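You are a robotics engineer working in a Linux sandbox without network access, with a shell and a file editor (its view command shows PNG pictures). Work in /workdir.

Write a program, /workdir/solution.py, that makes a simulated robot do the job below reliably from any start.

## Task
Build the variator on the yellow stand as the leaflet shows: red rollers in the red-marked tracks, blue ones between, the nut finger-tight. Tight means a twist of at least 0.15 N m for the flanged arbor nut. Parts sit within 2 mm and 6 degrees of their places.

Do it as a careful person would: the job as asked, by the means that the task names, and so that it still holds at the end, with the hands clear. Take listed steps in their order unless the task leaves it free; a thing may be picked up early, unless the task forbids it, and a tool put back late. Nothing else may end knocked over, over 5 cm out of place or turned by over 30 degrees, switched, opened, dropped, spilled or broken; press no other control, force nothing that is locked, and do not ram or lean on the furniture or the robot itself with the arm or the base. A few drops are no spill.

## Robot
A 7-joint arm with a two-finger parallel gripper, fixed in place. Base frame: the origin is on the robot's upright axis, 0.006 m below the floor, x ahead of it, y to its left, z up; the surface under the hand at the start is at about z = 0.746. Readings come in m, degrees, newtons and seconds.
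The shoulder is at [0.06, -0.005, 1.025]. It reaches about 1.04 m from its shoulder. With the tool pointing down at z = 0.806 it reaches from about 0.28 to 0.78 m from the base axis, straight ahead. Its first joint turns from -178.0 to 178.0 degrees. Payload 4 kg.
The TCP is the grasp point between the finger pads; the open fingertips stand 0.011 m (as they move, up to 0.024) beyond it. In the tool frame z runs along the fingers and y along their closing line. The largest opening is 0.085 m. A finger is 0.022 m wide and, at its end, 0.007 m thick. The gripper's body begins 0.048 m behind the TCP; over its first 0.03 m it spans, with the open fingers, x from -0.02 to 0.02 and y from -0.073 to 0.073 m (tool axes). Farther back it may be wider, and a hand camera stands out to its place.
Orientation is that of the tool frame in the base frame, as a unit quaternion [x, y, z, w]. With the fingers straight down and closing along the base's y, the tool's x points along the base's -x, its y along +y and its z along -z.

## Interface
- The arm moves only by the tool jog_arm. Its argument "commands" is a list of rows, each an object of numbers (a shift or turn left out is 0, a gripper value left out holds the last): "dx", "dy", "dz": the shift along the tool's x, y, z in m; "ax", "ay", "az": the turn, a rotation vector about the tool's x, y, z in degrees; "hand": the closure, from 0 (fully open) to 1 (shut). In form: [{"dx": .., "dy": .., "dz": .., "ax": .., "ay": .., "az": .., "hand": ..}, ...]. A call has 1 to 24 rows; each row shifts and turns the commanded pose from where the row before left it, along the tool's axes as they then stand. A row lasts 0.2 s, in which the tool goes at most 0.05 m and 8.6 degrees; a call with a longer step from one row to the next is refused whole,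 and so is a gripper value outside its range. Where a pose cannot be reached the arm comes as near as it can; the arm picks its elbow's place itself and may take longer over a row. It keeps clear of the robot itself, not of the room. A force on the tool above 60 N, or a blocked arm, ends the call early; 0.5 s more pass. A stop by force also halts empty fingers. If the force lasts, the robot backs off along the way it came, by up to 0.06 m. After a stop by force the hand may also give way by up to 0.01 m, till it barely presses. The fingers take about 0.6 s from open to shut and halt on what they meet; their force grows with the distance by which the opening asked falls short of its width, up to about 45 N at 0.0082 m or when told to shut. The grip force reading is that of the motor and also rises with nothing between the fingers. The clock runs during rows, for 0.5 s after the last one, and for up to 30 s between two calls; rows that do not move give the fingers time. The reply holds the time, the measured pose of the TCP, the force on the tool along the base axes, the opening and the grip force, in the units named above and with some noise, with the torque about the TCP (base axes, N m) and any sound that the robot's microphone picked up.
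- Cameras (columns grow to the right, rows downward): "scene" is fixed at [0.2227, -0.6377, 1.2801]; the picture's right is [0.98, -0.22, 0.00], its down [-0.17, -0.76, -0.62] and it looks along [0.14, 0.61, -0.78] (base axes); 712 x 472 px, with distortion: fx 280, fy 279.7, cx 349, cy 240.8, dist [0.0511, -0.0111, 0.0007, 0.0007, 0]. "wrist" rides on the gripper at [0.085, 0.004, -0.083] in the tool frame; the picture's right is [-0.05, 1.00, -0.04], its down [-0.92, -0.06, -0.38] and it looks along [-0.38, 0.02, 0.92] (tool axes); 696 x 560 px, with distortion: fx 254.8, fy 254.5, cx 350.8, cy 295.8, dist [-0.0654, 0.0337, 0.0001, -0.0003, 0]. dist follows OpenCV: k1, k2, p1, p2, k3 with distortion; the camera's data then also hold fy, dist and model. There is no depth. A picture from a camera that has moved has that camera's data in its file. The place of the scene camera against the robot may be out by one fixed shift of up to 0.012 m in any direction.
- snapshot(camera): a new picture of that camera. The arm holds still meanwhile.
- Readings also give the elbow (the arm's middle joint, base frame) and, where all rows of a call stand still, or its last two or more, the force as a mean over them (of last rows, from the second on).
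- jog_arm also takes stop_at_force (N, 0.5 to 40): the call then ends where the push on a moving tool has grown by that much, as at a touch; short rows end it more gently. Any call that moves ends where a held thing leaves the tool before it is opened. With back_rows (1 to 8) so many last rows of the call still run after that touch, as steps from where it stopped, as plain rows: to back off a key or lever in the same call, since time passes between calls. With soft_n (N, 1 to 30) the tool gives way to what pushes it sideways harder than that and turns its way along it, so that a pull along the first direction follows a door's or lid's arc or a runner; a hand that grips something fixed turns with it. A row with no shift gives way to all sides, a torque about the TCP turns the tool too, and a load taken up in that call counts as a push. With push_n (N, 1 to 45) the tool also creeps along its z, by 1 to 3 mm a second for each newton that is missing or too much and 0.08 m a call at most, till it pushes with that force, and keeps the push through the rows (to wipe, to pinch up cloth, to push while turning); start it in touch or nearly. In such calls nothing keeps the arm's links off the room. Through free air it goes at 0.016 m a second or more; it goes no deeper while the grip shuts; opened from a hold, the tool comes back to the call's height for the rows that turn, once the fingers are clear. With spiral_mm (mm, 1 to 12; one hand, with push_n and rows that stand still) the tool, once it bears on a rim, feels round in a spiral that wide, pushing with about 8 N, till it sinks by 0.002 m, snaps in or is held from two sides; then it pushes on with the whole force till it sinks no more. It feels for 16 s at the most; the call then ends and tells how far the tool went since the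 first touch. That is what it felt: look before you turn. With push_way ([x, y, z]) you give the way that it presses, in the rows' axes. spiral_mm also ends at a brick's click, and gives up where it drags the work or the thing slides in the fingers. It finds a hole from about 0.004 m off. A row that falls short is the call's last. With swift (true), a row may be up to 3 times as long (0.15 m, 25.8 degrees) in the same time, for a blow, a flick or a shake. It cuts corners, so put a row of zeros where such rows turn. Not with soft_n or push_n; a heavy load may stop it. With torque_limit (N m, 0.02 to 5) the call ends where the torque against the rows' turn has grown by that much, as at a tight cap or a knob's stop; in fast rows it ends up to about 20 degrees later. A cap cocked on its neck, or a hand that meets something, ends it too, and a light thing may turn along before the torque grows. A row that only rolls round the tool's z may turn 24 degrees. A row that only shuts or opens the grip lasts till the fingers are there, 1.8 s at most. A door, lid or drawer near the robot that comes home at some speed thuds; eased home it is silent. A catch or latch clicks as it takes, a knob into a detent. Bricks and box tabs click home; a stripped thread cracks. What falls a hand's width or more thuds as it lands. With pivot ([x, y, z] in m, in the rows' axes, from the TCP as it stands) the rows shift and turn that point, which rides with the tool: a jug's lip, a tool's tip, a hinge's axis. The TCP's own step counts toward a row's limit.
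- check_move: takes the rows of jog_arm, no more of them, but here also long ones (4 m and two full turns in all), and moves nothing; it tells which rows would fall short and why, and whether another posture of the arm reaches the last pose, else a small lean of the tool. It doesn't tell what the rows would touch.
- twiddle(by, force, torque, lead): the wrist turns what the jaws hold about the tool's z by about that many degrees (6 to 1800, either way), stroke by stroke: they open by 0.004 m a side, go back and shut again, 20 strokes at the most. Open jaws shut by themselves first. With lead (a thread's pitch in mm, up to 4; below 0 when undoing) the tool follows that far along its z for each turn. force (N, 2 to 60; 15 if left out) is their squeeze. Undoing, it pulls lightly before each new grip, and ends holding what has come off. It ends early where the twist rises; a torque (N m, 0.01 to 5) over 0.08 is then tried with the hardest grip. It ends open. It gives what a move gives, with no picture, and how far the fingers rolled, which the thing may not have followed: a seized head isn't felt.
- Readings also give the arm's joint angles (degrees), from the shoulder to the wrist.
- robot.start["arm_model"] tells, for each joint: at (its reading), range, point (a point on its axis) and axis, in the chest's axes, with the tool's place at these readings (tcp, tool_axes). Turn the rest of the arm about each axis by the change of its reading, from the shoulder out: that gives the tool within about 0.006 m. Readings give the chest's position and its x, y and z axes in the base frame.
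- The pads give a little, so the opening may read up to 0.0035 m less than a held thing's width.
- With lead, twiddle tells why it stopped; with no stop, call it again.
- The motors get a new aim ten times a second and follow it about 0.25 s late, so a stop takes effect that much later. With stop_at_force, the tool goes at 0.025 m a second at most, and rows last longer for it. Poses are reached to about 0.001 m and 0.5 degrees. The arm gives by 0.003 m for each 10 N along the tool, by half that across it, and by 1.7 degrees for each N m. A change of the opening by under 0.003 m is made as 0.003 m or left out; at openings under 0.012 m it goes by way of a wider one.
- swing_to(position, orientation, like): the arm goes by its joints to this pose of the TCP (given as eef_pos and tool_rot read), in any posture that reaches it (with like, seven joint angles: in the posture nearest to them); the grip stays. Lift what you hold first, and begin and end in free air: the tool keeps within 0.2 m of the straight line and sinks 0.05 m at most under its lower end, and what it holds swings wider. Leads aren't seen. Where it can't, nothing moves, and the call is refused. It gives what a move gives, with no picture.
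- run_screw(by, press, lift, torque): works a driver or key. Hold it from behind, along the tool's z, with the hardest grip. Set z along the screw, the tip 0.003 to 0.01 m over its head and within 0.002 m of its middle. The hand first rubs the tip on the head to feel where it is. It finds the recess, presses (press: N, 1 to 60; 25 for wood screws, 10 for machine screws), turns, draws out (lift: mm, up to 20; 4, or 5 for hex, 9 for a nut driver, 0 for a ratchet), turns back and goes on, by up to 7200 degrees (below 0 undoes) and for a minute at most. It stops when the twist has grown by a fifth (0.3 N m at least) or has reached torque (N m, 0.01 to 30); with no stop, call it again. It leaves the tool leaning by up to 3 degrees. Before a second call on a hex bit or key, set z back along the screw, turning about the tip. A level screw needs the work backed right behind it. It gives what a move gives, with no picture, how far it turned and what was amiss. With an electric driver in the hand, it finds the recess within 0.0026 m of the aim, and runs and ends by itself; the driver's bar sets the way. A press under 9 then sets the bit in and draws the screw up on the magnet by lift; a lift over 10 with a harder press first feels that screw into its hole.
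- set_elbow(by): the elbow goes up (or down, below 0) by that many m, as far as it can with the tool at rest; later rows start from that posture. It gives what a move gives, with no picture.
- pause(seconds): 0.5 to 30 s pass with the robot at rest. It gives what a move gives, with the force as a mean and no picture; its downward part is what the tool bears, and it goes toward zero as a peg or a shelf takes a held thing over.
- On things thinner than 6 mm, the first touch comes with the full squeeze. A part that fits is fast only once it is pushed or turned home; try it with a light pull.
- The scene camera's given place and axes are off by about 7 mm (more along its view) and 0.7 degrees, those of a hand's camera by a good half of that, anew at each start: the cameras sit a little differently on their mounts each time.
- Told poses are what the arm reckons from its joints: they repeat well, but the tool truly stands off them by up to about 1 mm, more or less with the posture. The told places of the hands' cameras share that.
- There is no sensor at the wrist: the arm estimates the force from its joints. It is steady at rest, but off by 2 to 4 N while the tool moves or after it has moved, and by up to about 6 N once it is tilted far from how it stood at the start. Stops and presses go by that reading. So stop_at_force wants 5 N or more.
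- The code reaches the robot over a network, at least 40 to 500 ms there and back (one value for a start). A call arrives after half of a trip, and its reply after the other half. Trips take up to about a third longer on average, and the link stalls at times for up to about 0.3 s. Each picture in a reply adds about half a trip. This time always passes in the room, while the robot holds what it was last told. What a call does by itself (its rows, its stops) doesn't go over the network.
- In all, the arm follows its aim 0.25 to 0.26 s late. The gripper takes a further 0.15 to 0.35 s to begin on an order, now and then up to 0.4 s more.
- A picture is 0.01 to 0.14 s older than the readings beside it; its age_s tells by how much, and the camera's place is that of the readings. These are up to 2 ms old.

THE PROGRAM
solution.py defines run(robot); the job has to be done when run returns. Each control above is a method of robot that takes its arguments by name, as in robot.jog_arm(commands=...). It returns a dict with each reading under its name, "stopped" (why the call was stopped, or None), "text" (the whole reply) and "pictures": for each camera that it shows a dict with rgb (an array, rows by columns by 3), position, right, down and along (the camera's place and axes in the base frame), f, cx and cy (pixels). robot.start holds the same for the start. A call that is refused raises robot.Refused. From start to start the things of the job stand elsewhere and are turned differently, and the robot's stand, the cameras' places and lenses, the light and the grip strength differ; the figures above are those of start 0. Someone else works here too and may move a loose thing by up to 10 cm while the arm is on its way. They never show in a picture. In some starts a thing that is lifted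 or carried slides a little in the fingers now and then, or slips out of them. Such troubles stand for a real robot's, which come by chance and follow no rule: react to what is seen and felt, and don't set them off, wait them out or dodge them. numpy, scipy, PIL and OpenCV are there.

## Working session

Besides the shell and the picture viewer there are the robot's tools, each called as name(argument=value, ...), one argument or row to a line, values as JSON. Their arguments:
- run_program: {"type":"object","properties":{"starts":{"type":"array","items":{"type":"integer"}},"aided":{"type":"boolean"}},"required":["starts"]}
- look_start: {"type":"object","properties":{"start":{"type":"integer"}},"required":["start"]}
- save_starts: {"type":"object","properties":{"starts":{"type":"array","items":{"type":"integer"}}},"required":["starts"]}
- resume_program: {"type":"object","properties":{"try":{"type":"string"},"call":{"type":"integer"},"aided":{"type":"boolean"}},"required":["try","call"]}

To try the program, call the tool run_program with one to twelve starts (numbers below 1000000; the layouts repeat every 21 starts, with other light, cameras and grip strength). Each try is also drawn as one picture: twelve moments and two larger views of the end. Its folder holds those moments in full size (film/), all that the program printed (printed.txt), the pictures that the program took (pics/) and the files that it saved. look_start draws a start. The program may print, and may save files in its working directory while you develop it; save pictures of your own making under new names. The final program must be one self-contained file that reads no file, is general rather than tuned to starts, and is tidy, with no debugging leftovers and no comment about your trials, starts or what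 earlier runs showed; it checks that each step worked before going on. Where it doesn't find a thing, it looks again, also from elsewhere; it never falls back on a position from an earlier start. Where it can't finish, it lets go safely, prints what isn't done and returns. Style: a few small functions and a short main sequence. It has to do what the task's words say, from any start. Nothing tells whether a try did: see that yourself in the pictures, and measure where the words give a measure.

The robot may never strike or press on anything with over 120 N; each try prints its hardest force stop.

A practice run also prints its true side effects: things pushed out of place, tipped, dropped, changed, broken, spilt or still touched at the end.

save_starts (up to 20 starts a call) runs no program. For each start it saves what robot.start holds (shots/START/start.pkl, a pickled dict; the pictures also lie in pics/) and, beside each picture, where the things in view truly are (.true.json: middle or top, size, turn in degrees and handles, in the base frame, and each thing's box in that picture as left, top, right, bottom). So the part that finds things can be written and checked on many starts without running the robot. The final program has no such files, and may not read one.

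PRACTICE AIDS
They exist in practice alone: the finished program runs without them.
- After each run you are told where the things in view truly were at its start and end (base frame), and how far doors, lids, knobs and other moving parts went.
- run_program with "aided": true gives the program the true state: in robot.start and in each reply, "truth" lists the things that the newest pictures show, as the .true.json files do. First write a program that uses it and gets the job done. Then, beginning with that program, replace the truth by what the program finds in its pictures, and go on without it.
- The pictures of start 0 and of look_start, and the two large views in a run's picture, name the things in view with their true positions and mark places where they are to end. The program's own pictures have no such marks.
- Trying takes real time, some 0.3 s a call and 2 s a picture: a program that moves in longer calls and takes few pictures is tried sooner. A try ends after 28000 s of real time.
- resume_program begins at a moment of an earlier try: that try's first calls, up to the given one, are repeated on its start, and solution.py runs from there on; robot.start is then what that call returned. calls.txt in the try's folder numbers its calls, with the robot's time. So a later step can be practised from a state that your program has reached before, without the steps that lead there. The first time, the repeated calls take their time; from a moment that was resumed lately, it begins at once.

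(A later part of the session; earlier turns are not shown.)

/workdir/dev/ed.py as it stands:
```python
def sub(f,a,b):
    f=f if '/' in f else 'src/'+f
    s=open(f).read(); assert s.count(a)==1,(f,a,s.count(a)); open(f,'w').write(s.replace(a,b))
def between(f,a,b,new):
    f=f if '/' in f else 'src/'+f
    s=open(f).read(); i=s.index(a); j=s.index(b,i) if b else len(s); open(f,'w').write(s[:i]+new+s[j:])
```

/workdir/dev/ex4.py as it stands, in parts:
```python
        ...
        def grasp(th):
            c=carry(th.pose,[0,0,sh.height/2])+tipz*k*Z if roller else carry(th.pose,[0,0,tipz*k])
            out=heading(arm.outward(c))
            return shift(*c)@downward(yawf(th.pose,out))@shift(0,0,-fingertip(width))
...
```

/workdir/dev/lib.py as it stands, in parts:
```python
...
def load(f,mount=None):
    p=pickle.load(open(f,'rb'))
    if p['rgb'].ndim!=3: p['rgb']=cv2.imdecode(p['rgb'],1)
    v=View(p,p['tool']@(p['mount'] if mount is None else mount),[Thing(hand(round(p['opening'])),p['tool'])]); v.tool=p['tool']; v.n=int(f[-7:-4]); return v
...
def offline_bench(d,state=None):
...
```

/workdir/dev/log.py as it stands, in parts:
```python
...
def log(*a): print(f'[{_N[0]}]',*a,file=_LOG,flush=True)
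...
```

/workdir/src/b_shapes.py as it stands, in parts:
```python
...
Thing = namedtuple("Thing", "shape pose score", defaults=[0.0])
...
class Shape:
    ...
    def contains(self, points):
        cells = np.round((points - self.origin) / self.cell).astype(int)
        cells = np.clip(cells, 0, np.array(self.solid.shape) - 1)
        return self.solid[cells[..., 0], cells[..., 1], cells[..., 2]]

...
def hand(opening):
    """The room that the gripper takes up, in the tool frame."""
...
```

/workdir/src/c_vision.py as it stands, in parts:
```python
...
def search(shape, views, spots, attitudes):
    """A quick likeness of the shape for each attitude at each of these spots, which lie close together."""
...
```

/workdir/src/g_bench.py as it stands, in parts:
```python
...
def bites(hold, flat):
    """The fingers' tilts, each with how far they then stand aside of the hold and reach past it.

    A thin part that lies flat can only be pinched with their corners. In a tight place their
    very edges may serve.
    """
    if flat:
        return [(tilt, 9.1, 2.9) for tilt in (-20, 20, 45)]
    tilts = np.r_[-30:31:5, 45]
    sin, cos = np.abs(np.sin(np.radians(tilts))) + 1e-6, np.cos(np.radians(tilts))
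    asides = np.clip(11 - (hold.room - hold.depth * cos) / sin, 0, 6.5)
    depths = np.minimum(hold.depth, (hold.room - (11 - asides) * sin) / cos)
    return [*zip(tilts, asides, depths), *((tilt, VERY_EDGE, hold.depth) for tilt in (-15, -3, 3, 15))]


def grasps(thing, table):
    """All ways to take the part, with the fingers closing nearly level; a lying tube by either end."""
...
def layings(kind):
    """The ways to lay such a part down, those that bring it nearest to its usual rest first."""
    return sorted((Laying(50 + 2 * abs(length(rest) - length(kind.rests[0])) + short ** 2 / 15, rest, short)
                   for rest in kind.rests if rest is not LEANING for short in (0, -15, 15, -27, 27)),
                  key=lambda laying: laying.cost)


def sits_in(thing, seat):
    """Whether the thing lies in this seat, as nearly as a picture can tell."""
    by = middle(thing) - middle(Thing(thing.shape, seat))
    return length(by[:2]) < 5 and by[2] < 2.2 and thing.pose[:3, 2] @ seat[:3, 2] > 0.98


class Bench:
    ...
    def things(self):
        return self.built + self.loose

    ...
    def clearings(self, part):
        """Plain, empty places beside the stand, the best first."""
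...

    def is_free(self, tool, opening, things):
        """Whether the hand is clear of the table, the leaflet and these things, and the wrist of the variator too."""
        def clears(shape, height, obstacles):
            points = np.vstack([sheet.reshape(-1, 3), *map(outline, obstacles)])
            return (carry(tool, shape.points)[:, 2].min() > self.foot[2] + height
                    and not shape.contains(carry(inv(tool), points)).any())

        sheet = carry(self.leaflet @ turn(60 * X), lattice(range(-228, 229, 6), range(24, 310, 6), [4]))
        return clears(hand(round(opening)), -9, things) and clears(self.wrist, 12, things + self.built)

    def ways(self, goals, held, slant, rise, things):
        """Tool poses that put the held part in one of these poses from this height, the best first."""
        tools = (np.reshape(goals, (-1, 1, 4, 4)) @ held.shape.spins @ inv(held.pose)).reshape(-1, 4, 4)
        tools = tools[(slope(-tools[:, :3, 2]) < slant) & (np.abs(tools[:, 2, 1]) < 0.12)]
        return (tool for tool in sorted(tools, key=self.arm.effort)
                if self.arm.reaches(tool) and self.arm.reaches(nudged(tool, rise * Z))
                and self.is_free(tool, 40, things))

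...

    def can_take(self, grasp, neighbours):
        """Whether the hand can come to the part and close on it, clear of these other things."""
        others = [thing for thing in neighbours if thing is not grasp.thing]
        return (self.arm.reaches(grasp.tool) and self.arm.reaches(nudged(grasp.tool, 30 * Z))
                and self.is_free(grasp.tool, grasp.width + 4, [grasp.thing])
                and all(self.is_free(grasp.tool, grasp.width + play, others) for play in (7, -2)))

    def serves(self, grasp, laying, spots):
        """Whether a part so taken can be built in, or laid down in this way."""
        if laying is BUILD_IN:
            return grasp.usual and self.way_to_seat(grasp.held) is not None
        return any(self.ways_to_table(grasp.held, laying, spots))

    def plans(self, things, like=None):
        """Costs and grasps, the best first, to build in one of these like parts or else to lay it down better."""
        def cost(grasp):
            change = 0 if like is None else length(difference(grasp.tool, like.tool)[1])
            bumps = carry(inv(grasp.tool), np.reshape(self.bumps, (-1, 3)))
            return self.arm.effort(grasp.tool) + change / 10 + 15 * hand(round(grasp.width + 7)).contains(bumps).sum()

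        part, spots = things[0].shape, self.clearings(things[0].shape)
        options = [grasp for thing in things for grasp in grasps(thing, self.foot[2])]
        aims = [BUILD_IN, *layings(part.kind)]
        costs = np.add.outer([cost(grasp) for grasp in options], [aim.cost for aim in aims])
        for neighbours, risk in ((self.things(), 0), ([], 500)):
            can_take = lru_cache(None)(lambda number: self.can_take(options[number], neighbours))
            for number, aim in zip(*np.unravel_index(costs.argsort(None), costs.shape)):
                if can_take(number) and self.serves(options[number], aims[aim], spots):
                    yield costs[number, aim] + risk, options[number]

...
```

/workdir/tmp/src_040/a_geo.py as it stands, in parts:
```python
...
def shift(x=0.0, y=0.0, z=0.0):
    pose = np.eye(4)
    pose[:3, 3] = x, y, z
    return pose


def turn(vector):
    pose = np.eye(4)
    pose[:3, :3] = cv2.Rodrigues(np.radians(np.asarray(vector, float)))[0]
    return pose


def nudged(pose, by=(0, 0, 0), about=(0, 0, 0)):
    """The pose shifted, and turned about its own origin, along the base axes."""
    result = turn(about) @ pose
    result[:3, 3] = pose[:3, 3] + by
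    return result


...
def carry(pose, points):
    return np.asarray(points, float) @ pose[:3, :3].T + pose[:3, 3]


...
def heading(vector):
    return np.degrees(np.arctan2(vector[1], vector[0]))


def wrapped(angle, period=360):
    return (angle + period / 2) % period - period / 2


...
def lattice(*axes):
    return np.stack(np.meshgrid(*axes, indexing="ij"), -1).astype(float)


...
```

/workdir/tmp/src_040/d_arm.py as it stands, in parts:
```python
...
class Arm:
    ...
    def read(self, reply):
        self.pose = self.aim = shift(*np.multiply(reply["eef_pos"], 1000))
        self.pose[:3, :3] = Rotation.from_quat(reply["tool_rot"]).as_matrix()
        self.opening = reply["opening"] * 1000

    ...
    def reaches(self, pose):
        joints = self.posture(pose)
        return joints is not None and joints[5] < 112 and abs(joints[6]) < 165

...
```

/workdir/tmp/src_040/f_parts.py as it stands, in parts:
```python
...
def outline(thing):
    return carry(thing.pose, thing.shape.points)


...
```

```bash
cd /workdir && python3 - <<'E'
import glob,re,numpy as np,collections
R=collections.defaultdict(lambda:([],[]))
for f in sorted(glob.glob('runs/0[2-4][0-9]_start*/log.txt')):
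    if f<'runs/028': continue
    part=''; last=None
    for l in open(f):
        if 'ATTEMPT' in l: part=l.split('ATTEMPT')[1].strip(); last=None
        m=re.search(r'insert \[([^\]]+)\]',l)
        if m: last=float(m[1].split(',')[-1])
        if last is not None and ' confirm ' in l: R[part][0].append(last)
        if last is not None and 'NOT CONF' in l: R[part][1].append((f[5:-8],last))
for k,(a,b) in R.items(): print(k,len(a),np.percentile(a,[0,5,25,50,75,95,98,100]).round(1),b)
E
```

```text
finned face 39 [-3.3 -2.7 -2.2 -1.1 -0.4  0.6  0.8  1. ] []
boss 37 [-1.7 -1.5 -0.8 -0.4 -0.1  0.6  0.7  0.7] []
movable face 37 [-1.7 -1.1 -0.4 -0.2  0.1  0.4  0.4  0.5] []
red roller 111 [-2.6 -2.2 -1.6 -1.3 -0.8 -0.1  0.1  1.6] []
blue roller 110 [-3.2 -2.3 -1.7 -1.3 -0.7 -0.1  0.   0.8] []
ramp plate 37 [-2.1 -1.2 -0.7 -0.5 -0.1  0.8  1.2  1.6] []
slide guide 108 [-3.4 -2.8 -2.2 -1.8 -1.1 -0.3  0.4  0.8] [('033_start96', 0.9), ('039_start151', 0.5), ('040_start132', 0.2), ('041_start132', 0.5)]
collar 36 [-2.2 -1.4 -0.5  0.   0.6  1.6  1.9  2.5] []
washer 35 [-2.3 -2.1 -1.7 -1.3 -1.   0.6  0.7  0.8] []
shim 35 [-3.9 -3.8 -2.9 -2.4 -1.3  0.   1.   1.8] []
nut 66 [-1.6 -1.3 -0.2  0.6  1.9  2.4  2.5  2.5] []
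```

```bash
cd /workdir && cat > tmp/e.py <<'E'
exec(open('dev/ed.py').read())
sub('src/g_bench.py','''        others = [thing for thing in neighbours if thing is not grasp.thing]
''','''        others = [thing for thing in neighbours if thing is not grasp.thing]
        halted = nudged(grasp.tool, 6 * grasp.shallow * Z)
''')
sub('src/g_bench.py','all(self.is_free(grasp.tool, grasp.width + play, others)','all(self.is_free(halted, grasp.width + play, others)')
E
python3 tmp/e.py; cat > tmp/t2.py <<'E'
exec(open('dev/lib.py').read())
d='runs/040_start132'
b=offline_bench(d,953)
w=Thing(b.sh['washer'],shift(333.7,-500.7,b.foot[2]+11.9),1)
t=time.time()
for c,g in islice(b.plans([w]),5):
    print(round(c),f'tilt {np.degrees(np.arcsin(g.tool[2,0])):.0f} yaw {heading(g.tool[:,0]):.0f}',g.shallow,round(time.time()-t))
E
python3 tmp/t2.py;  python3 dev/mk.py runs/040_start132/state953.pkl
```

```text
520 tilt 20 yaw -60 True 0
520 tilt 20 yaw -65 True 0
520 tilt 20 yaw -55 True 0
520 tilt 20 yaw -70 True 0
520 tilt -20 yaw -70 True 0
```

resume_program(
  try="040_start132",
  call=953,
  aided=true,
)

```text
start 132: the program did not end by itself; ended at 2647 s after 244 calls; force stops 0; side effects: va guide3 is still touched; picture: runs/042_start132/film.png
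truly, at the start (base frame, m): finned drive face middle [0.695, -0.235, 0.766], turned 87.0 degrees; brass shim middle [0.202, -0.533, 0.761], turned -129.0 degrees; long sliding boss middle [0.427, -0.203, 0.771], turned -169.0 degrees; movable drive face middle [0.456, -0.316, 0.771], turned -4.0 degrees; red weight roller middle [0.352, -0.647, 0.76], turned -105.0 degrees; blue weight roller middle [0.28, -0.597, 0.76], turned 51.0 degrees; red weight roller middle [0.132, -0.579, 0.76], turned -108.0 degrees; blue weight roller middle [0.294, -0.668, 0.76], turned -133.0 degrees; red weight roller middle [0.311, -0.763, 0.749], turned 140.0 degrees; blue weight roller middle [0.235, -0.684, 0.76], turned -128.0 degrees; notched ramp plate middle [0.539, -0.145, 0.768], turned -9.0 degrees; slide guide middle [0.254, -0.662, 0.758], turned 33.0 degrees; slide guide middle [0.175, -0.578, 0.758], turned 55.0 degrees; slide guide middle [0.189, -0.503, 0.758], turned 13.0 degrees; short spacer collar middle [0.243, -0.735, 0.757], turned -101.0 degrees; arbor washer middle [0.118, -0.64, 0.761], turned 48.0 degrees
truly, at the end (base frame, m): finned drive face middle [0.404, -0.488, 0.78], turned 49.0 degrees; movable drive face middle [0.404, -0.488, 0.815], turned -11.0 degrees; notched ramp plate middle [0.404, -0.488, 0.83], turned -132.0 degrees; slide guide middle [0.223, -0.597, 0.757], turned -22.0 degrees; slide guide middle [0.39, -0.445, 0.829], turned 109.0 degrees; slide guide middle [0.39, -0.447, 0.843], turned 108.0 degrees; short spacer collar middle [0.404, -0.488, 0.842], turned -72.0 degrees; arbor washer middle [0.461, -0.404, 0.743], turned 158.0 degrees; flanged arbor nut middle [0.171, -0.621, 0.758], turned -108.0 degrees; variator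 arbor middle [0.404, -0.488, 0.802], turned -139.0 degrees; pulley board middle [0.533, -0.237, 0.757], turned -142.0 degrees; roller board middle [0.224, -0.645, 0.753], turned -128.0 degrees; variator leaflet middle [0.607, -0.659, 0.875], turned -143.0 degrees
```

```bash
cd /workdir && dev/lg 042_start132 | cut -c1-190 | head -70; cat runs/042_start132/printed.txt | tail -5; tail -3 runs/042_start132/log.txt
```

```text
[955] ATTEMPT slide guide
[955] grasp slide guide 1.00 [ 399.9 -443.4 90.7] r559 t7 | tilt 1 yaw -33 w 15.8 0s
[962] TROUBLE it is not where it was seen
[962] ATTEMPT slide guide
[962] SEEK
[970] look_for slide guide 101s MISSING
[977] look_for slide guide 91s MISSING
[993] look_for slide guide 128s 0.76 [ 223. -597. 14.] t90 
[993] grasp slide guide 1.00 [ 319.3 -403.2 10.9] r479 t0 | tilt 0 yaw -33 w 15.8 0s
[997] TROUBLE it is not where it was seen
[997] ATTEMPT slide guide
[997] SEEK
[1005] look_for slide guide 100s MISSING
[1012] look_for slide guide 88s MISSING
[1028] look_for slide guide 381s MISSING
[1028] NOT CONFIRMED [-1.8 -0.5 -0. ] -0.18 -0.13 -0.15 truth[-234.2 -54.6 -69.7] t0 FREE -0.11 [0.6 3.2 1.8] lean[ 9.2 -10.1] yaw2.4
[1028] grasp slide guide 1.00 [ 188.7 -503.3 16.3] r519 t0 | tilt 0 yaw -88 w 15.8 0s
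[1035] grasp slide guide 1.04 [ 188.5 -503.1 17. ] r519 t0 truth[-0.5 -0. 0.9] t0 | tilt -0 yaw -92 w 15.8 0s
[1044] register [-0. -0.1 0.3]
[1044] face [ 0.9 -0. -0. ] [-0. -0. 28.7] 0.32 err 5.6 spin -9.4
[1077] insert [14.8, 14.7, 14.8, 10.6, 10.7, 5.8, 5.7, 6.0, 5.9, 5.9, 5.9, 5.9, 5.8, 6.1, 5.8, 6.0]
[1077] TROUBLE it does not go in
[1077] ATTEMPT slide guide
[1077] LAY_DOWN
[1084] SEEK
[1092] look_for slide guide 93s MISSING
[1099] look_for slide guide 78s MISSING
[1115] look_for slide guide 352s MISSING
[1115] NOT CONFIRMED [ 1.2 -0.5 0.1] -0.06 -0.04 -0.04 truth[-86.5 41.6 -79. ] t0 FREE 0.22 [ 0.6 -4.6 -4. ] lean[-14.4 -3.8] yaw-1.6
[1115] WEAK 0.55 [ 437. -224. 4.] t90
[1115] grasp slide guide 0.00 [ 319.3 -403.2 10.9] r479 t0 | tilt -0 yaw -33 w 15.8 0s
[1122] grasp slide guide 1.03 [ 318.6 -402.4 7.7] r478 t0 truth[-0.4 -0.4 0.6] t0 | tilt -0 yaw -34 w 15.8 0s
[1131] register [ 0.3 0.4 -0.1]
[1131] face [-1.1 0.3 0.2] [-0. -0. 18.5] 0.46 err 0.0 spin 9.1
[1164] insert [11.8, 11.6, 11.4, 11.6, 11.5, 11.6, 11.3, 11.5, 11.6, 11.4, 11.5, 12.5, 11.5, 11.4, 11.6, 11.7]
[1164] TROUBLE it does not go in
[1164] ATTEMPT slide guide
[1164] LAY_DOWN
[1171] grasp slide guide 0.00 [ 373. -372.2 10.9] r486 t0 truth[ 63.5 40.9 -76.1] t0 | tilt -0 yaw 5 w 15.8 0s
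[1179] grasp slide guide 1.08 [ 373.2 -373. 7.8] r487 t0 truth[-0.1 0.2 0.7] t0 | tilt -0 yaw 5 w 15.8 0s
[1188] register [-0.1 -0.1 0.2]
[1188] face [-0.2 -0.8 0.4] [-0. -0. -1.1] 0.39 err 0.1 spin 8.0
[1196] WATCHDOG 3335
[1195]     jog_arm 1  [ 389.3 -444.5  867.5] F [0.2, -1.4, 1.6] M [-0.01, -0.18, -0.04] w 15.7 33.6 q347 [3.2, 78.2, -15.8] t 2643.8 
[1196]     jog_arm 9 {'stop_at_force': 7} [ 389.7 -445.1  864.3] F [0.5, -1.8, 4.3] M [0.12, -0.08, -0.22] w 15.7 33.1 q347 [3.2, 78.6, -15.8] t 2645.9 STOP
[1196] WATCHDOG 3335
```

```bash
cd /workdir && cat > tmp/t2.py <<'E'
exec(open('dev/lib.py').read())
d='runs/040_start132'
b=offline_bench(d,953)
w=Thing(b.sh['washer'],shift(333.7,-500.7,b.foot[2]+11.9),1)
spots=b.clearings(w.shape)
for g in grasps(w,b.foot[2]):
    tilt=np.degrees(np.arcsin(g.tool[2,0])); yaw=heading(g.tool[:,0])
    if abs(tilt)>40 and abs(wrapped(yaw-10))<22:
        h=nudged(g.tool,6*Z)
        print(round(tilt),round(yaw),b.can_take(g,b.things()),b.can_take(g,[]),[b.serves(g,l,spots) for l in layings(w.shape.kind)],[ (p,getattr(t.shape,'kind',['stand'])[0], carry(inv(h),outline(t))[hand(round(g.width+p)).contains(carry(inv(h),outline(t)))][:2].round(1).tolist()) for t in b.things() for p in (7,-2) if not b.is_free(h,g.width+p,[t])])
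E
python3 tmp/t2.py
```

```text
45 -10 False True [True, False, True, False, True] [(7, 'finned face', [[8.8, -25.6, 19.4], [7.3, -25.6, 20.9]]), (-2, 'finned face', [[8.9, -21.2, 19.4], [7.3, -21.2, 21.0]])]
45 -5 False True [True, False, True, False, True] [(7, 'finned face', [[10.4, -24.5, 20.9], [8.8, -24.5, 22.4]]), (-2, 'finned face', [[10.2, -20.1, 20.7], [8.6, -20.1, 22.2]])]
45 0 False True [True, False, True, False, True] [(7, 'finned face', [[11.8, -23.2, 22.4], [10.3, -23.2, 23.9]]), (-2, 'finned face', [[11.4, -18.9, 21.9], [9.8, -18.9, 23.4]])]
45 5 False True [True, False, True, False, True] [(7, 'finned face', [[12.5, -17.5, 23.0]]), (-2, 'finned face', [[12.5, -17.5, 23.0], [10.9, -17.5, 24.6]])]
45 10 False True [True, False, True, False, True] [(-2, 'finned face', [[11.2, -11.8, 24.8], [11.7, 14.0, 25.3]])]
45 15 False True [True, False, True, False, True] [(-2, 'finned face', [[12.3, 15.5, 22.8], [10.7, 15.5, 24.4]])]
45 20 False True [True, False, True, False, True] [(7, 'finned face', [[11.3, 16.9, 21.8], [9.7, 16.9, 23.4]]), (-2, 'finned face', [[11.1, 12.5, 21.7], [9.6, 12.5, 23.2]])]
45 25 False True [True, False, True, False, True] [(7, 'finned face', [[10.2, 18.1, 20.7], [8.7, 18.1, 22.3]]), (-2, 'finned face', [[10.3, 13.8, 20.9], [8.8, 13.8, 22.4]])]
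45 30 False True [True, False, True, False, True] [(7, 'finned face', [[9.0, 19.2, 19.6], [7.5, 19.2, 21.1]]), (-2, 'finned face', [[9.4, 14.9, 20.0], [7.9, 14.9, 21.5]])]
```

```bash
cd /workdir && cat dev/x_flat.py; cat > tmp/e.py <<'E'
exec(open('dev/ed.py').read())
between('src/g_bench.py','    def is_free(','    def ways(','''    def is_free(self, tool, opening, things):
        """Whether the hand is clear of the table, the leaflet and these things, and the wrist of everything."""
        sheet = carry(self.leaflet @ turn(60 * X), lattice(range(-228, 229, 6), range(24, 310, 6), [4]))
        limbs = ((Thing(hand(round(opening)), tool), -9, things), (Thing(self.wrist, tool), 12, self.things()))
        return all(outline(limb)[:, 2].min() > self.foot[2] + clearance
                   and not overlap(limb, [sheet, *map(outline, obstacles)]) for limb, clearance, obstacles in limbs)

''')
sub('src/g_bench.py','''def sits_in(''','''def overlap(thing, clouds):
    """How many of the points in these clouds lie inside the thing."""
    return sum(thing.shape.contains(carry(inv(thing.pose), points)).sum() for points in clouds)


def sits_in(''')
between('src/g_bench.py','    def can_take(','    def serves(','''    def can_take(self, grasp, grazes):
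        """Whether the hand can come to the part and close on it, grazing so many points of other things at most."""
        others = [outline(thing) for thing in self.things() if thing is not grasp.thing]
        halted = nudged(grasp.tool, 6 * grasp.shallow * Z)
        return (self.arm.reaches(grasp.tool) and self.arm.reaches(nudged(grasp.tool, 30 * Z))
                and self.is_free(grasp.tool, grasp.width + 4, [grasp.thing])
                and all(overlap(Thing(hand(round(grasp.width + play)), halted), others) <= grazes for play in (7, -2)))

''')
sub('src/g_bench.py','''        for neighbours, risk in ((self.things(), 0), ([], 500)):
            can_take = lru_cache(None)(lambda number: self.can_take(options[number], neighbours))''','''        for grazes, risk in ((0, 0), (10, 300), (np.inf, 500)):
            can_take = lru_cache(None)(lambda number: self.can_take(options[number], grazes))''')
E
python3 tmp/e.py; cat > tmp/t2.py <<'E'
exec(open('dev/lib.py').read())
d='runs/040_start132'
b=offline_bench(d,953)
w=Thing(b.sh['washer'],shift(333.7,-500.7,b.foot[2]+11.9),1)
t=time.time()
for c,g in islice(b.plans([w]),5):
    print(round(c),f'tilt {np.degrees(np.arcsin(g.tool[2,0])):.0f} yaw {heading(g.tool[:,0]):.0f}',g.shallow,round(time.time()-t))
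for d in sorted(glob.glob('runs/03[6-9]_start*')+glob.glob('runs/040_start*'))[::3]:
    out=[]
    for f in sorted(glob.glob(d+'/state???.pkl')):
        n=int(f[-7:-4]); part=[l for l in open(d+'/log.txt') if l.startswith(f'[{n}] ATTEMPT')][-1].split('ATTEMPT')[1].strip()
        if not out: b=offline_bench(d,n)
        b.__dict__.update(pickle.load(open(f,'rb'))); b.built,b.loose=([Thing(b.sh[n],p,1) for n,p in L] for L in (b.built,b.loose))
        T=[t for t in b.loose if t.shape is b.sh[part]]
        if T: t=time.time(); c=next(b.plans(T),[9999])[0]; out.append(f'{c:.0f}'+(f'({time.time()-t:.0f}s)' if time.time()-t>1 else ''))
    print(d[5:],*out,flush=True)
E
python3 tmp/t2.py
```

```text
@_wrap(Fitter,'install')
def _(old,self,part):
    if part.kind.name not in ('shim',): return
    arm,bench=self.arm,self.bench
    for i in range(8):
        try:
            if bench.missing(part): self.seek(part)
            g=self.approach([t for t in bench.loose if t.shape is part]); self.pick(g)
            print('OK',round(arm.opening-g.width,1),arm.robot.last['finger_force'])
            arm.move(nudged(g.tool,10*Z)); arm.feel(g.tool); arm.grip(g.width+7); arm.move(nudged(arm.aim,30*Z)); bench.loose.append(g.thing)
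        except Trouble as e: print('trouble',e)
    old(self,part)
323 tilt 20 yaw 0 True 1
323 tilt 20 yaw 5 True 1
324 tilt 20 yaw 10 True 1
324 tilt 20 yaw 15 True 1
324 tilt 20 yaw 20 True 1
036_start110 9 0 0 1 2 3 4 3 3 10 1 2 65 97 97 234 0 0 5
036_start116 5 0 0 1 2 3 3 65 1 2 6 0 3 3 6 0 0 1
037_start109 0 0 0 0 2 2 3 0 1 3 0 55 3 3 66 0 0 1
037_start114 0 0 0 1 1 2 7 1 3 4 0 1 4 4 0 0 0
038_start117 10 0 0 2 0 0 6 1 4 8 1 3 4 67 0 0 6
039_start119 4 0 0 0 0 2 3 1 4 4 1 3 4 4 0 0 0
039_start124 0 0 0 2 0 0 3 1 3 3 1 2 8 20 7 0 1
040_start127 20 0 0 1 0 3 3 3 3 55 1 0 1 10 0 0 1
040_start132 0 0 0 1 1 2 48 3 3 3 1 2 4 4 4 4 4 4 4 4 10 0
```

```bash
cd /workdir && sed -i 's/for tilt in (-20, 20, 45)\]/for tilt in (-20, 20)]/' src/g_bench.py && python3 dev/mk.py && awk 'length>120{print FILENAME": "FNR": "length}' src/*.py; for r in 123 127 128 131 133; do python3 dev/sum.py 040_start$r | grep -vE " 0.00 \[|RUN_DOWN|SEEK" | cut -c1-150; done
```

```text
src/g_bench.py: 219: 122
src/h_build.py: 37: 122
== 040_start123
   k 0.927 stand 667
   [517] TEXT twiddle ['fingers rolled: 499.0', 'strokes: 5', 'stopped: it turns too hard, or the strokes slip, at about 0.37 N m']
   [528] END cpu 237 mem 320 spin -2.1 | The variator is built and its nut is tight.
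== 040_start127
   k 0.956 stand 672
   finned face: [34] grasp finned face 1.05 [ 805.4 -294.3 23.7] r801 t0 truth[-0.8 -0.1 0.7] t0 | tilt 20 yaw -3 w 29.0 0s
   boss: [98] TEXT swing_to ['heard: thud', 'stopped: the held thing left the tool']
   [105] look_for boss 4s 1.30 [ 552. -317. 27.] t0
   movable face: [149] hold [ 0.2 -0. 5.7] [-0.1 0. 2.1] 0.98 truth[-0.1 0.3 -0.4] t0
   blue roller: [312] TROUBLE it cannot be built in as it is held
   [312] LAY_DOWN
   ramp plate: [364] face [-0.5 0.1 0.4] [-0. -0. -2.7] 0.93 err -0.4 spin -7.6
   nut: [544] insert [2.8, 3.0, 2.8, 2.7, 2.7, 2.6, 2.5]
   [571] END cpu 252 mem 321 spin -7.3 | The variator is built and its nut is tight.
== 040_start128
   k 0.996 stand 584
   finned face: [50] insert [36.0, 25.5, -0.3]
   red roller: [149] TROUBLE it is not where it was seen
   [157] look_for red roller 5s 1.02 [ 215. -595. 20.] t90
   nut: [509] insert [1.7]
   [536] END cpu 253 mem 320 spin -0.7 | The variator is built and its nut is tight.
== 040_start131
   k 0.924 stand 569
   [27] look_for slide guide 336s 0.90 [ 322. -745. 8.] t0 0.86 [ 355. -489. 7.] t0 MISSING
   finned face: [34] grasp finned face 0.95 [ 802.5 -170.7 21. ] r762 t7 truth[0.4 0.3 0.5] t7 | tilt 13 yaw 7 w 28.1 0s
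   blue roller: [240] face [-0.2 -0.4 -0.1] [-0. -0. -3.8] 1.01 err 0.5 spin -4.4
   [268] face [0.2 0.1 0.1] [ 0. -0. -2.7] 1.11 err 0.1 spin -7.0
   [296] face [-0.2 -0.2 0. ] [ 0. 0. -5.] 0.97 err 0.2 spin -12.0
   [342] look_for slide guide 13s 0.82 [ 274. -410. 7.] t0
   [355] TEXT swing_to ['heard: thud', 'stopped: the held thing left the tool']
   [362] look_for slide guide 81s MISSING
   [369] look_for slide guide 88s MISSING
   [385] look_for slide guide 331s 0.90 [ 404. -416. 8.] t180
   [420] grasp slide guide 1.15 [ 322.1 -744.9 7.1] r790 t0 truth[ 0.2 0.1 -0.5] t0 | tilt 15 yaw 3 w 10.5 0s
   [424] TROUBLE it cannot be built in as it is held
   [424] LAY_DOWN
   [439] grasp slide guide 1.10 [ 597.6 -387.6 8.2] r663 t0 truth[ 0.1 -0.4 0.7] t0 | tilt 20 yaw -54 w 14.8 0s
   [471] TROUBLE it cannot be built in as it is held
   [471] LAY_DOWN
   [486] grasp slide guide 1.08 [ 596.6 -387. 7.4] r662 t180 truth[ 0.7 -0.4 -0.6] t180 | tilt -30 yaw 81 w 14.8 0s
   [490] TROUBLE it cannot be built in as it is held
   [490] LAY_DOWN
   [491] REFUSED swing_to it found no way there; nothing moved
   [503] TROUBLE it is not where it was seen
   [511] look_for slide guide 37s 0.72 [ 596. -362. 6.] t90
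   [518] grasp slide guide 1.07 [ 596.3 -363.9 6.2] r648 t90 truth[ 0.6 -0.4 -0.8] t90 | tilt -25 yaw 122 w 14.8 0s
   [522] TROUBLE it cannot be built in as it is held
   [522] LAY_DOWN
   [537] grasp slide guide 1.10 [ 595.9 -386.7 7.6] r661 t0 truth[ 0.3 -0.1 0.1] t0 | tilt 25 yaw -57 w 14.8 0s
   [545] grasp slide guide 1.06 [ 595.9 -386.9 7.7] r661 t0 truth[ 0.1 -0.1 0.1] t0 | tilt 25 yaw -56 w 14.8 0s
   nut: [632] TEXT jog_arm ['stopped in row 1: the held thing left the tool']
   [640] look_for nut 6s 1.12 [ 296. -697. 15.] t0
   [656] hold [-0.6 -0.1 0.1] [-0.1 -3.5 0.1] 0.74
   [685] END cpu 1076 mem 415 spin -12.4 | The variator is built and its nut is tight.
== 040_start133
   k 0.926 stand 615
   red roller: [212] face [ 0.1 -0.1 -0.2] [ 0. 0. -3.1] 1.05 err 0.2 spin -3.1
   blue roller: [296] face [-0.2 -0. -0.2] [-0. 0. -3.1] 1.08 err 0.1 spin -8.0
   slide guide: [399] grasp slide guide 1.13 [ 192.1 -859.2 6.6] r869 t0 truth[ 0.2 0.2 -0.4] t0 | tilt 45 yaw -37 w 10.6 0s
   [403] TROUBLE it cannot be built in as it is held
   [403] LAY_DOWN
   [538] END cpu 247 mem 321 spin -7.1 | The variator is built and its nut is tight.
```

run_program(
  starts=[20,126,129,134,135],
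  aided=false,
)

```text
start 20: the program ran to its end; ended at 1160 s after 615 calls; force stops 0; side effects: none; picture: runs/043_start20/film.png
truly, at the start (base frame, m): finned drive face middle [0.625, -0.31, 0.757], turned 0.0 degrees; brass shim middle [0.158, -0.542, 0.753], turned -150.0 degrees; long sliding boss middle [0.445, -0.296, 0.762], turned 49.0 degrees; movable drive face middle [0.506, -0.362, 0.762], turned 125.0 degrees; red weight roller middle [0.232, -0.705, 0.752], turned 13.0 degrees; blue weight roller middle [0.137, -0.732, 0.752], turned 19.0 degrees; red weight roller middle [0.2, -0.629, 0.752], turned -166.0 degrees; blue weight roller middle [0.08, -0.651, 0.752], turned 10.0 degrees; red weight roller middle [0.182, -0.713, 0.752], turned -146.0 degrees; blue weight roller middle [0.116, -0.684, 0.752], turned -156.0 degrees; notched ramp plate middle [0.567, -0.192, 0.759], turned 101.0 degrees; slide guide middle [0.189, -0.569, 0.75], turned -179.0 degrees; slide guide middle [0.158, -0.644, 0.75], turned 126.0 degrees; slide guide middle [0.129, -0.649, 0.75], turned -62.0 degrees; short spacer collar middle [0.061, -0.526, 0.741], turned -38.0 degrees; arbor washer middle [0.037, -0.594, 0.753], turned 31.0 degrees
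truly, at the end (base frame, m): finned drive face middle [0.325, -0.431, 0.771], turned -29.0 degrees; movable drive face middle [0.325, -0.432, 0.804], turned 80.0 degrees; notched ramp plate middle [0.325, -0.431, 0.819], turned 80.0 degrees; slide guide middle [0.284, -0.446, 0.818], turned -160.0 degrees; slide guide middle [0.332, -0.389, 0.818], turned 80.0 degrees; slide guide middle [0.358, -0.459, 0.818], turned -40.0 degrees; short spacer collar middle [0.325, -0.431, 0.831], turned -92.0 degrees; arbor washer middle [0.324, -0.431, 0.837], turned 61.0 degrees; flanged arbor nut middle [0.325, -0.431, 0.844], turned -85.0 degrees; variator arbor middle [0.325, -0.431, 0.792], turned -156.0 degrees; variator leaflet middle [0.513, -0.68, 0.868], turned -138.0 degrees; pulley board middle [0.539, -0.277, 0.749], turned -156.0 degrees; roller board middle [0.124, -0.647, 0.745], turned -156.0 degrees
The variator is built and its nut is tight.

start 126: the program ran to its end; ended at 1153 s after 610 calls; force stops 0; side effects: none; picture: runs/043_start126/film.png
truly, at the start (base frame, m): finned drive face middle [0.611, -0.162, 0.768], turned -175.0 degrees; brass shim middle [0.211, -0.428, 0.764], turned 21.0 degrees; long sliding boss middle [0.407, -0.141, 0.773], turned 40.0 degrees; movable drive face middle [0.461, -0.207, 0.773], turned -179.0 degrees; red weight roller middle [0.345, -0.541, 0.764], turned -105.0 degrees; blue weight roller middle [0.272, -0.587, 0.763], turned -134.0 degrees; red weight roller middle [0.308, -0.576, 0.763], turned 38.0 degrees; blue weight roller middle [0.268, -0.54, 0.763], turned -131.0 degrees; red weight roller middle [0.314, -0.509, 0.763], turned -40.0 degrees; blue weight roller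 middle [0.27, -0.493, 0.763], turned 38.0 degrees; notched ramp plate middle [0.52, -0.064, 0.77], turned -29.0 degrees; slide guide middle [0.091, -0.489, 0.753], turned 83.0 degrees; slide guide middle [0.205, -0.504, 0.761], turned 156.0 degrees; slide guide middle [0.229, -0.562, 0.761], turned 139.0 degrees; short spacer collar middle [0.185, -0.462, 0.76], turned 17.0 degrees; arbor washer middle [0.124, -0.529, 0.764], turned -117.0 degrees
truly, at the end (base frame, m): finned drive face middle [0.361, -0.366, 0.782], turned 149.0 degrees; movable drive face middle [0.361, -0.366, 0.816], turned 108.0 degrees; notched ramp plate middle [0.361, -0.366, 0.831], turned -12.0 degrees; slide guide middle [0.347, -0.324, 0.83], turned 108.0 degrees; slide guide middle [0.403, -0.376, 0.83], turned -13.0 degrees; slide guide middle [0.331, -0.399, 0.83], turned -133.0 degrees; short spacer collar middle [0.361, -0.366, 0.843], turned 41.0 degrees; arbor washer middle [0.361, -0.367, 0.85], turned -87.0 degrees; flanged arbor nut middle [0.361, -0.366, 0.857], turned -36.0 degrees; variator arbor middle [0.361, -0.366, 0.804], turned -132.0 degrees; pulley board middle [0.518, -0.154, 0.76], turned -140.0 degrees; roller board middle [0.227, -0.54, 0.756], turned -131.0 degrees; variator leaflet middle [0.583, -0.576, 0.878], turned -126.0 degrees
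The variator is built and its nut is tight.

start 129: the program ran to its end; ended at 1073 s after 519 calls; force stops 0; side effects: none; picture: runs/043_start129/film.png
truly, at the start (base frame, m): finned drive face middle [0.672, -0.317, 0.773], turned -104.0 degrees; brass shim middle [0.15, -0.546, 0.768], turned -135.0 degrees; long sliding boss middle [0.455, -0.255, 0.778], turned 113.0 degrees; movable drive face middle [0.562, -0.395, 0.778], turned -126.0 degrees; red weight roller middle [0.304, -0.632, 0.768], turned 60.0 degrees; blue weight roller middle [0.174, -0.611, 0.768], turned -99.0 degrees; red weight roller middle [0.267, -0.641, 0.768], turned 90.0 degrees; blue weight roller middle [0.237, -0.576, 0.768], turned 150.0 degrees; red weight roller middle [0.28, -0.591, 0.768], turned 116.0 degrees; blue weight roller middle [0.243, -0.678, 0.768], turned -23.0 degrees; notched ramp plate middle [0.587, -0.209, 0.775], turned -153.0 degrees; slide guide middle [0.305, -0.671, 0.766], turned -133.0 degrees; slide guide middle [0.278, -0.726, 0.766], turned 151.0 degrees; slide guide middle [0.231, -0.628, 0.766], turned 36.0 degrees; short spacer collar middle [0.244, -0.537, 0.756], turned 32.0 degrees; arbor washer middle [0.081, -0.665, 0.769], turned 41.0 degrees
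truly, at the end (base frame, m): finned drive face middle [0.381, -0.488, 0.787], turned -133.0 degrees; movable drive face middle [0.382, -0.488, 0.822], turned -69.0 degrees; notched ramp plate middle [0.382, -0.488, 0.838], turned 171.0 degrees; slide guide middle [0.398, -0.53, 0.837], turned -70.0 degrees; slide guide middle [0.41, -0.453, 0.837], turned 51.0 degrees; slide guide middle [0.338, -0.481, 0.837], turned 172.0 degrees; short spacer collar middle [0.382, -0.488, 0.85], turned 45.0 degrees; arbor washer middle [0.381, -0.489, 0.857], turned 74.0 degrees; flanged arbor nut middle [0.382, -0.488, 0.864], turned -45.0 degrees; variator arbor middle [0.382, -0.488, 0.81], turned 174.0 degrees; roller board middle [0.188, -0.656, 0.76], turned -120.0 degrees; pulley board middle [0.577, -0.301, 0.764], turned -144.0 degrees; variator leaflet middle [0.609, -0.696, 0.882], turned -137.0 degrees
The variator is built and its nut is tight.

start 134: the program ran to its end; ended at 1339 s after 606 calls; force stops 0; side effects: none; picture: runs/043_start134/film.png
truly, at the start (base frame, m): finned drive face middle [0.621, -0.275, 0.763], turned 57.0 degrees; brass shim middle [0.128, -0.491, 0.759], turned 46.0 degrees; long sliding boss middle [0.32, -0.25, 0.768], turned 40.0 degrees; movable drive face middle [0.446, -0.36, 0.768], turned 40.0 degrees; red weight roller middle [0.146, -0.641, 0.758], turned 43.0 degrees; blue weight roller middle [0.208, -0.63, 0.758], turned 11.0 degrees; red weight roller middle [0.24, -0.603, 0.758], turned -45.0 degrees; blue weight roller middle [0.087, -0.507, 0.758], turned -68.0 degrees; red weight roller middle [0.178, -0.51, 0.758], turned 40.0 degrees; blue weight roller middle [0.145,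 -0.693, 0.758], turned -50.0 degrees; notched ramp plate middle [0.479, -0.177, 0.765], turned -170.0 degrees; slide guide middle [0.148, -0.608, 0.756], turned 119.0 degrees; slide guide middle [0.222, -0.575, 0.756], turned -141.0 degrees; slide guide middle [0.172, -0.556, 0.756], turned 104.0 degrees; short spacer collar middle [0.056, -0.673, 0.755], turned 28.0 degrees; arbor washer middle [0.024, -0.578, 0.759], turned -153.0 degrees
truly, at the end (base frame, m): finned drive face middle [0.336, -0.497, 0.777], turned 24.0 degrees; movable drive face middle [0.335, -0.497, 0.812], turned -17.0 degrees; notched ramp plate middle [0.335, -0.497, 0.827], turned -138.0 degrees; slide guide middle [0.302, -0.527, 0.826], turned -137.0 degrees; slide guide middle [0.377, -0.51, 0.826], turned -17.0 degrees; slide guide middle [0.325, -0.454, 0.826], turned 103.0 degrees; arbor washer middle [0.336, -0.497, 0.846], turned -122.0 degrees; flanged arbor nut middle [0.336, -0.497, 0.853], turned -137.0 degrees; variator arbor middle [0.336, -0.497, 0.8], turned -131.0 degrees; pulley board middle [0.465, -0.268, 0.755], turned -147.0 degrees; roller board middle [0.126, -0.606, 0.751], turned -140.0 degrees; variator leaflet middle [0.472, -0.71, 0.873], turned -150.0 degrees
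The variator is built and its nut is tight.

start 135: the program ran to its end; ended at 1046 s after 521 calls; force stops 0; side effects: none; picture: runs/043_start135/film.png
truly, at the start (base frame, m): finned drive face middle [0.755, -0.1, 0.763], turned -64.0 degrees; brass shim middle [0.359, -0.41, 0.758], turned -138.0 degrees; long sliding boss middle [0.574, -0.131, 0.768], turned -4.0 degrees; movable drive face middle [0.664, -0.198, 0.768], turned 62.0 degrees; red weight roller middle [0.303, -0.439, 0.757], turned 95.0 degrees; blue weight roller middle [0.457, -0.476, 0.757], turned -124.0 degrees; notched ramp plate middle [0.652, -0.012, 0.765], turned -129.0 degrees; slide guide middle [0.467, -0.513, 0.755], turned -123.0 degrees; slide guide middle [0.406, -0.513, 0.755], turned -80.0 degrees; slide guide middle [0.344, -0.381, 0.755], turned 47.0 degrees; short spacer collar middle [0.336, -0.577, 0.754], turned 51.0 degrees; arbor washer middle [0.279, -0.52, 0.758], turned -127.0 degrees; flanged arbor nut middle [0.352, -0.479, 0.755], turned -51.0 degrees
truly, at the end (base frame, m): finned drive face middle [0.566, -0.385, 0.776], turned -94.0 degrees; movable drive face middle [0.566, -0.385, 0.811], turned -3.0 degrees; notched ramp plate middle [0.566, -0.385, 0.827], turned -124.0 degrees; slide guide middle [0.542, -0.423, 0.826], turned -124.0 degrees; slide guide middle [0.611, -0.388, 0.826], turned -3.0 degrees; slide guide middle [0.547, -0.347, 0.826], turned 117.0 degrees; short spacer collar middle [0.566, -0.386, 0.839], turned 75.0 degrees; arbor washer middle [0.566, -0.386, 0.846], turned -97.0 degrees; flanged arbor nut middle [0.566, -0.385, 0.853], turned 79.0 degrees; variator arbor middle [0.566,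 -0.385, 0.799], turned -118.0 degrees; roller board middle [0.385, -0.521, 0.75], turned -126.0 degrees; variator leaflet middle [0.742, -0.513, 0.872], turned -127.0 degrees; pulley board middle [0.66, -0.104, 0.754], turned -133.0 degrees
The variator is built and its nut is tight.
```

```bash
cd /workdir && python3 dev/sum.py 043 | grep -vE " 0.00 \[|RUN_DOWN|SEEK" | cut -c1-150; sed -n 219p src/g_bench.py
```

```text
== 043_start20
   k 0.946 stand 506
   red roller: [207] TROUBLE it cannot be built in as it is held
   [207] LAY_DOWN
   slide guide: [374] TROUBLE it cannot be built in as it is held
   [374] LAY_DOWN
   nut: [527] TROUBLE it is not where it was seen
   [535] look_for nut 7s 1.03 [ 91. -755. 15.] t0
   [562] TROUBLE it cannot be built in as it is held
   [562] LAY_DOWN
   [615] END cpu 304 mem 321 spin -2.9 | The variator is built and its nut is tight.
== 043_start126
   k 0.962 stand 474
   blue roller: [296] register [-1.1 0.1 -0.1]
   nut: [492] insert [2.0]
   [500] NOT CONFIRMED [ 0.4 0.8 -0.1] 0.17 FREE 0.22 [ 0.4 6.2 -3.1] lean[16.4 0.2] yaw8.5
   [500] TROUBLE it does not lie in its seat
   [508] look_for nut 50s 1.07 [ 341. -343. 92.] t149
   [519] TROUBLE it cannot be built in as it is held
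   [519] LAY_DOWN
   [538] TROUBLE it cannot be built in as it is held
   [538] LAY_DOWN
   [557] TROUBLE it cannot be built in as it is held
   [557] LAY_DOWN
   [610] END cpu 286 mem 321 spin 0.3 | The variator is built and its nut is tight.
== 043_start129
   k 0.99 stand 584
   movable face: [128] hold [ 1.5 0.1 -0.2] [-0.1 -0.1 -0.1] 1.07
   [519] END cpu 190 mem 320 spin -2.9 | The variator is built and its nut is tight.
== 043_start134
   k 0.98 stand 568
   collar: [436] hold [ 2.1 -0. 0.2] [-0. -2.7 -0. ] 0.58
   [446] WEAK 0.80 [ 335. -497. 102.] t8
   [446] NOT CONFIRMED [ 0.5 -0.3 0.1] 0.70 FREE 0.80 [ 0.9 -1.1 3.3] lean[-5. -5.7] yaw3.6
   [446] TROUBLE it does not lie in its seat
   [463] hold [-1.8 0.3 -1.5] [-2.5 -4.5 5.1] 0.41
   [496] insert [28.6, 23.7, 20.5, 19.9, 21.4, 11.8, 13.9, 16.6, 18.4, 21.3, 20.4, 12.8, 15.4, 13.4, 16.9, 21.0]
   [496] TROUBLE it does not go in
   [496] LAY_DOWN
   [606] END cpu 236 mem 328 spin -5.0 | The variator is built and its nut is tight.
== 043_start135
   k 0.983 stand 636
   collar: [438] insert [2.3]
   [521] END cpu 228 mem 327 spin -3.7 | The variator is built and its nut is tight.
            ways = [track @ shift((26.3 + 2.5 * held) * size) @ turn(side * X) @ shift(z=-7 * size) for side in (90, -90)]
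```

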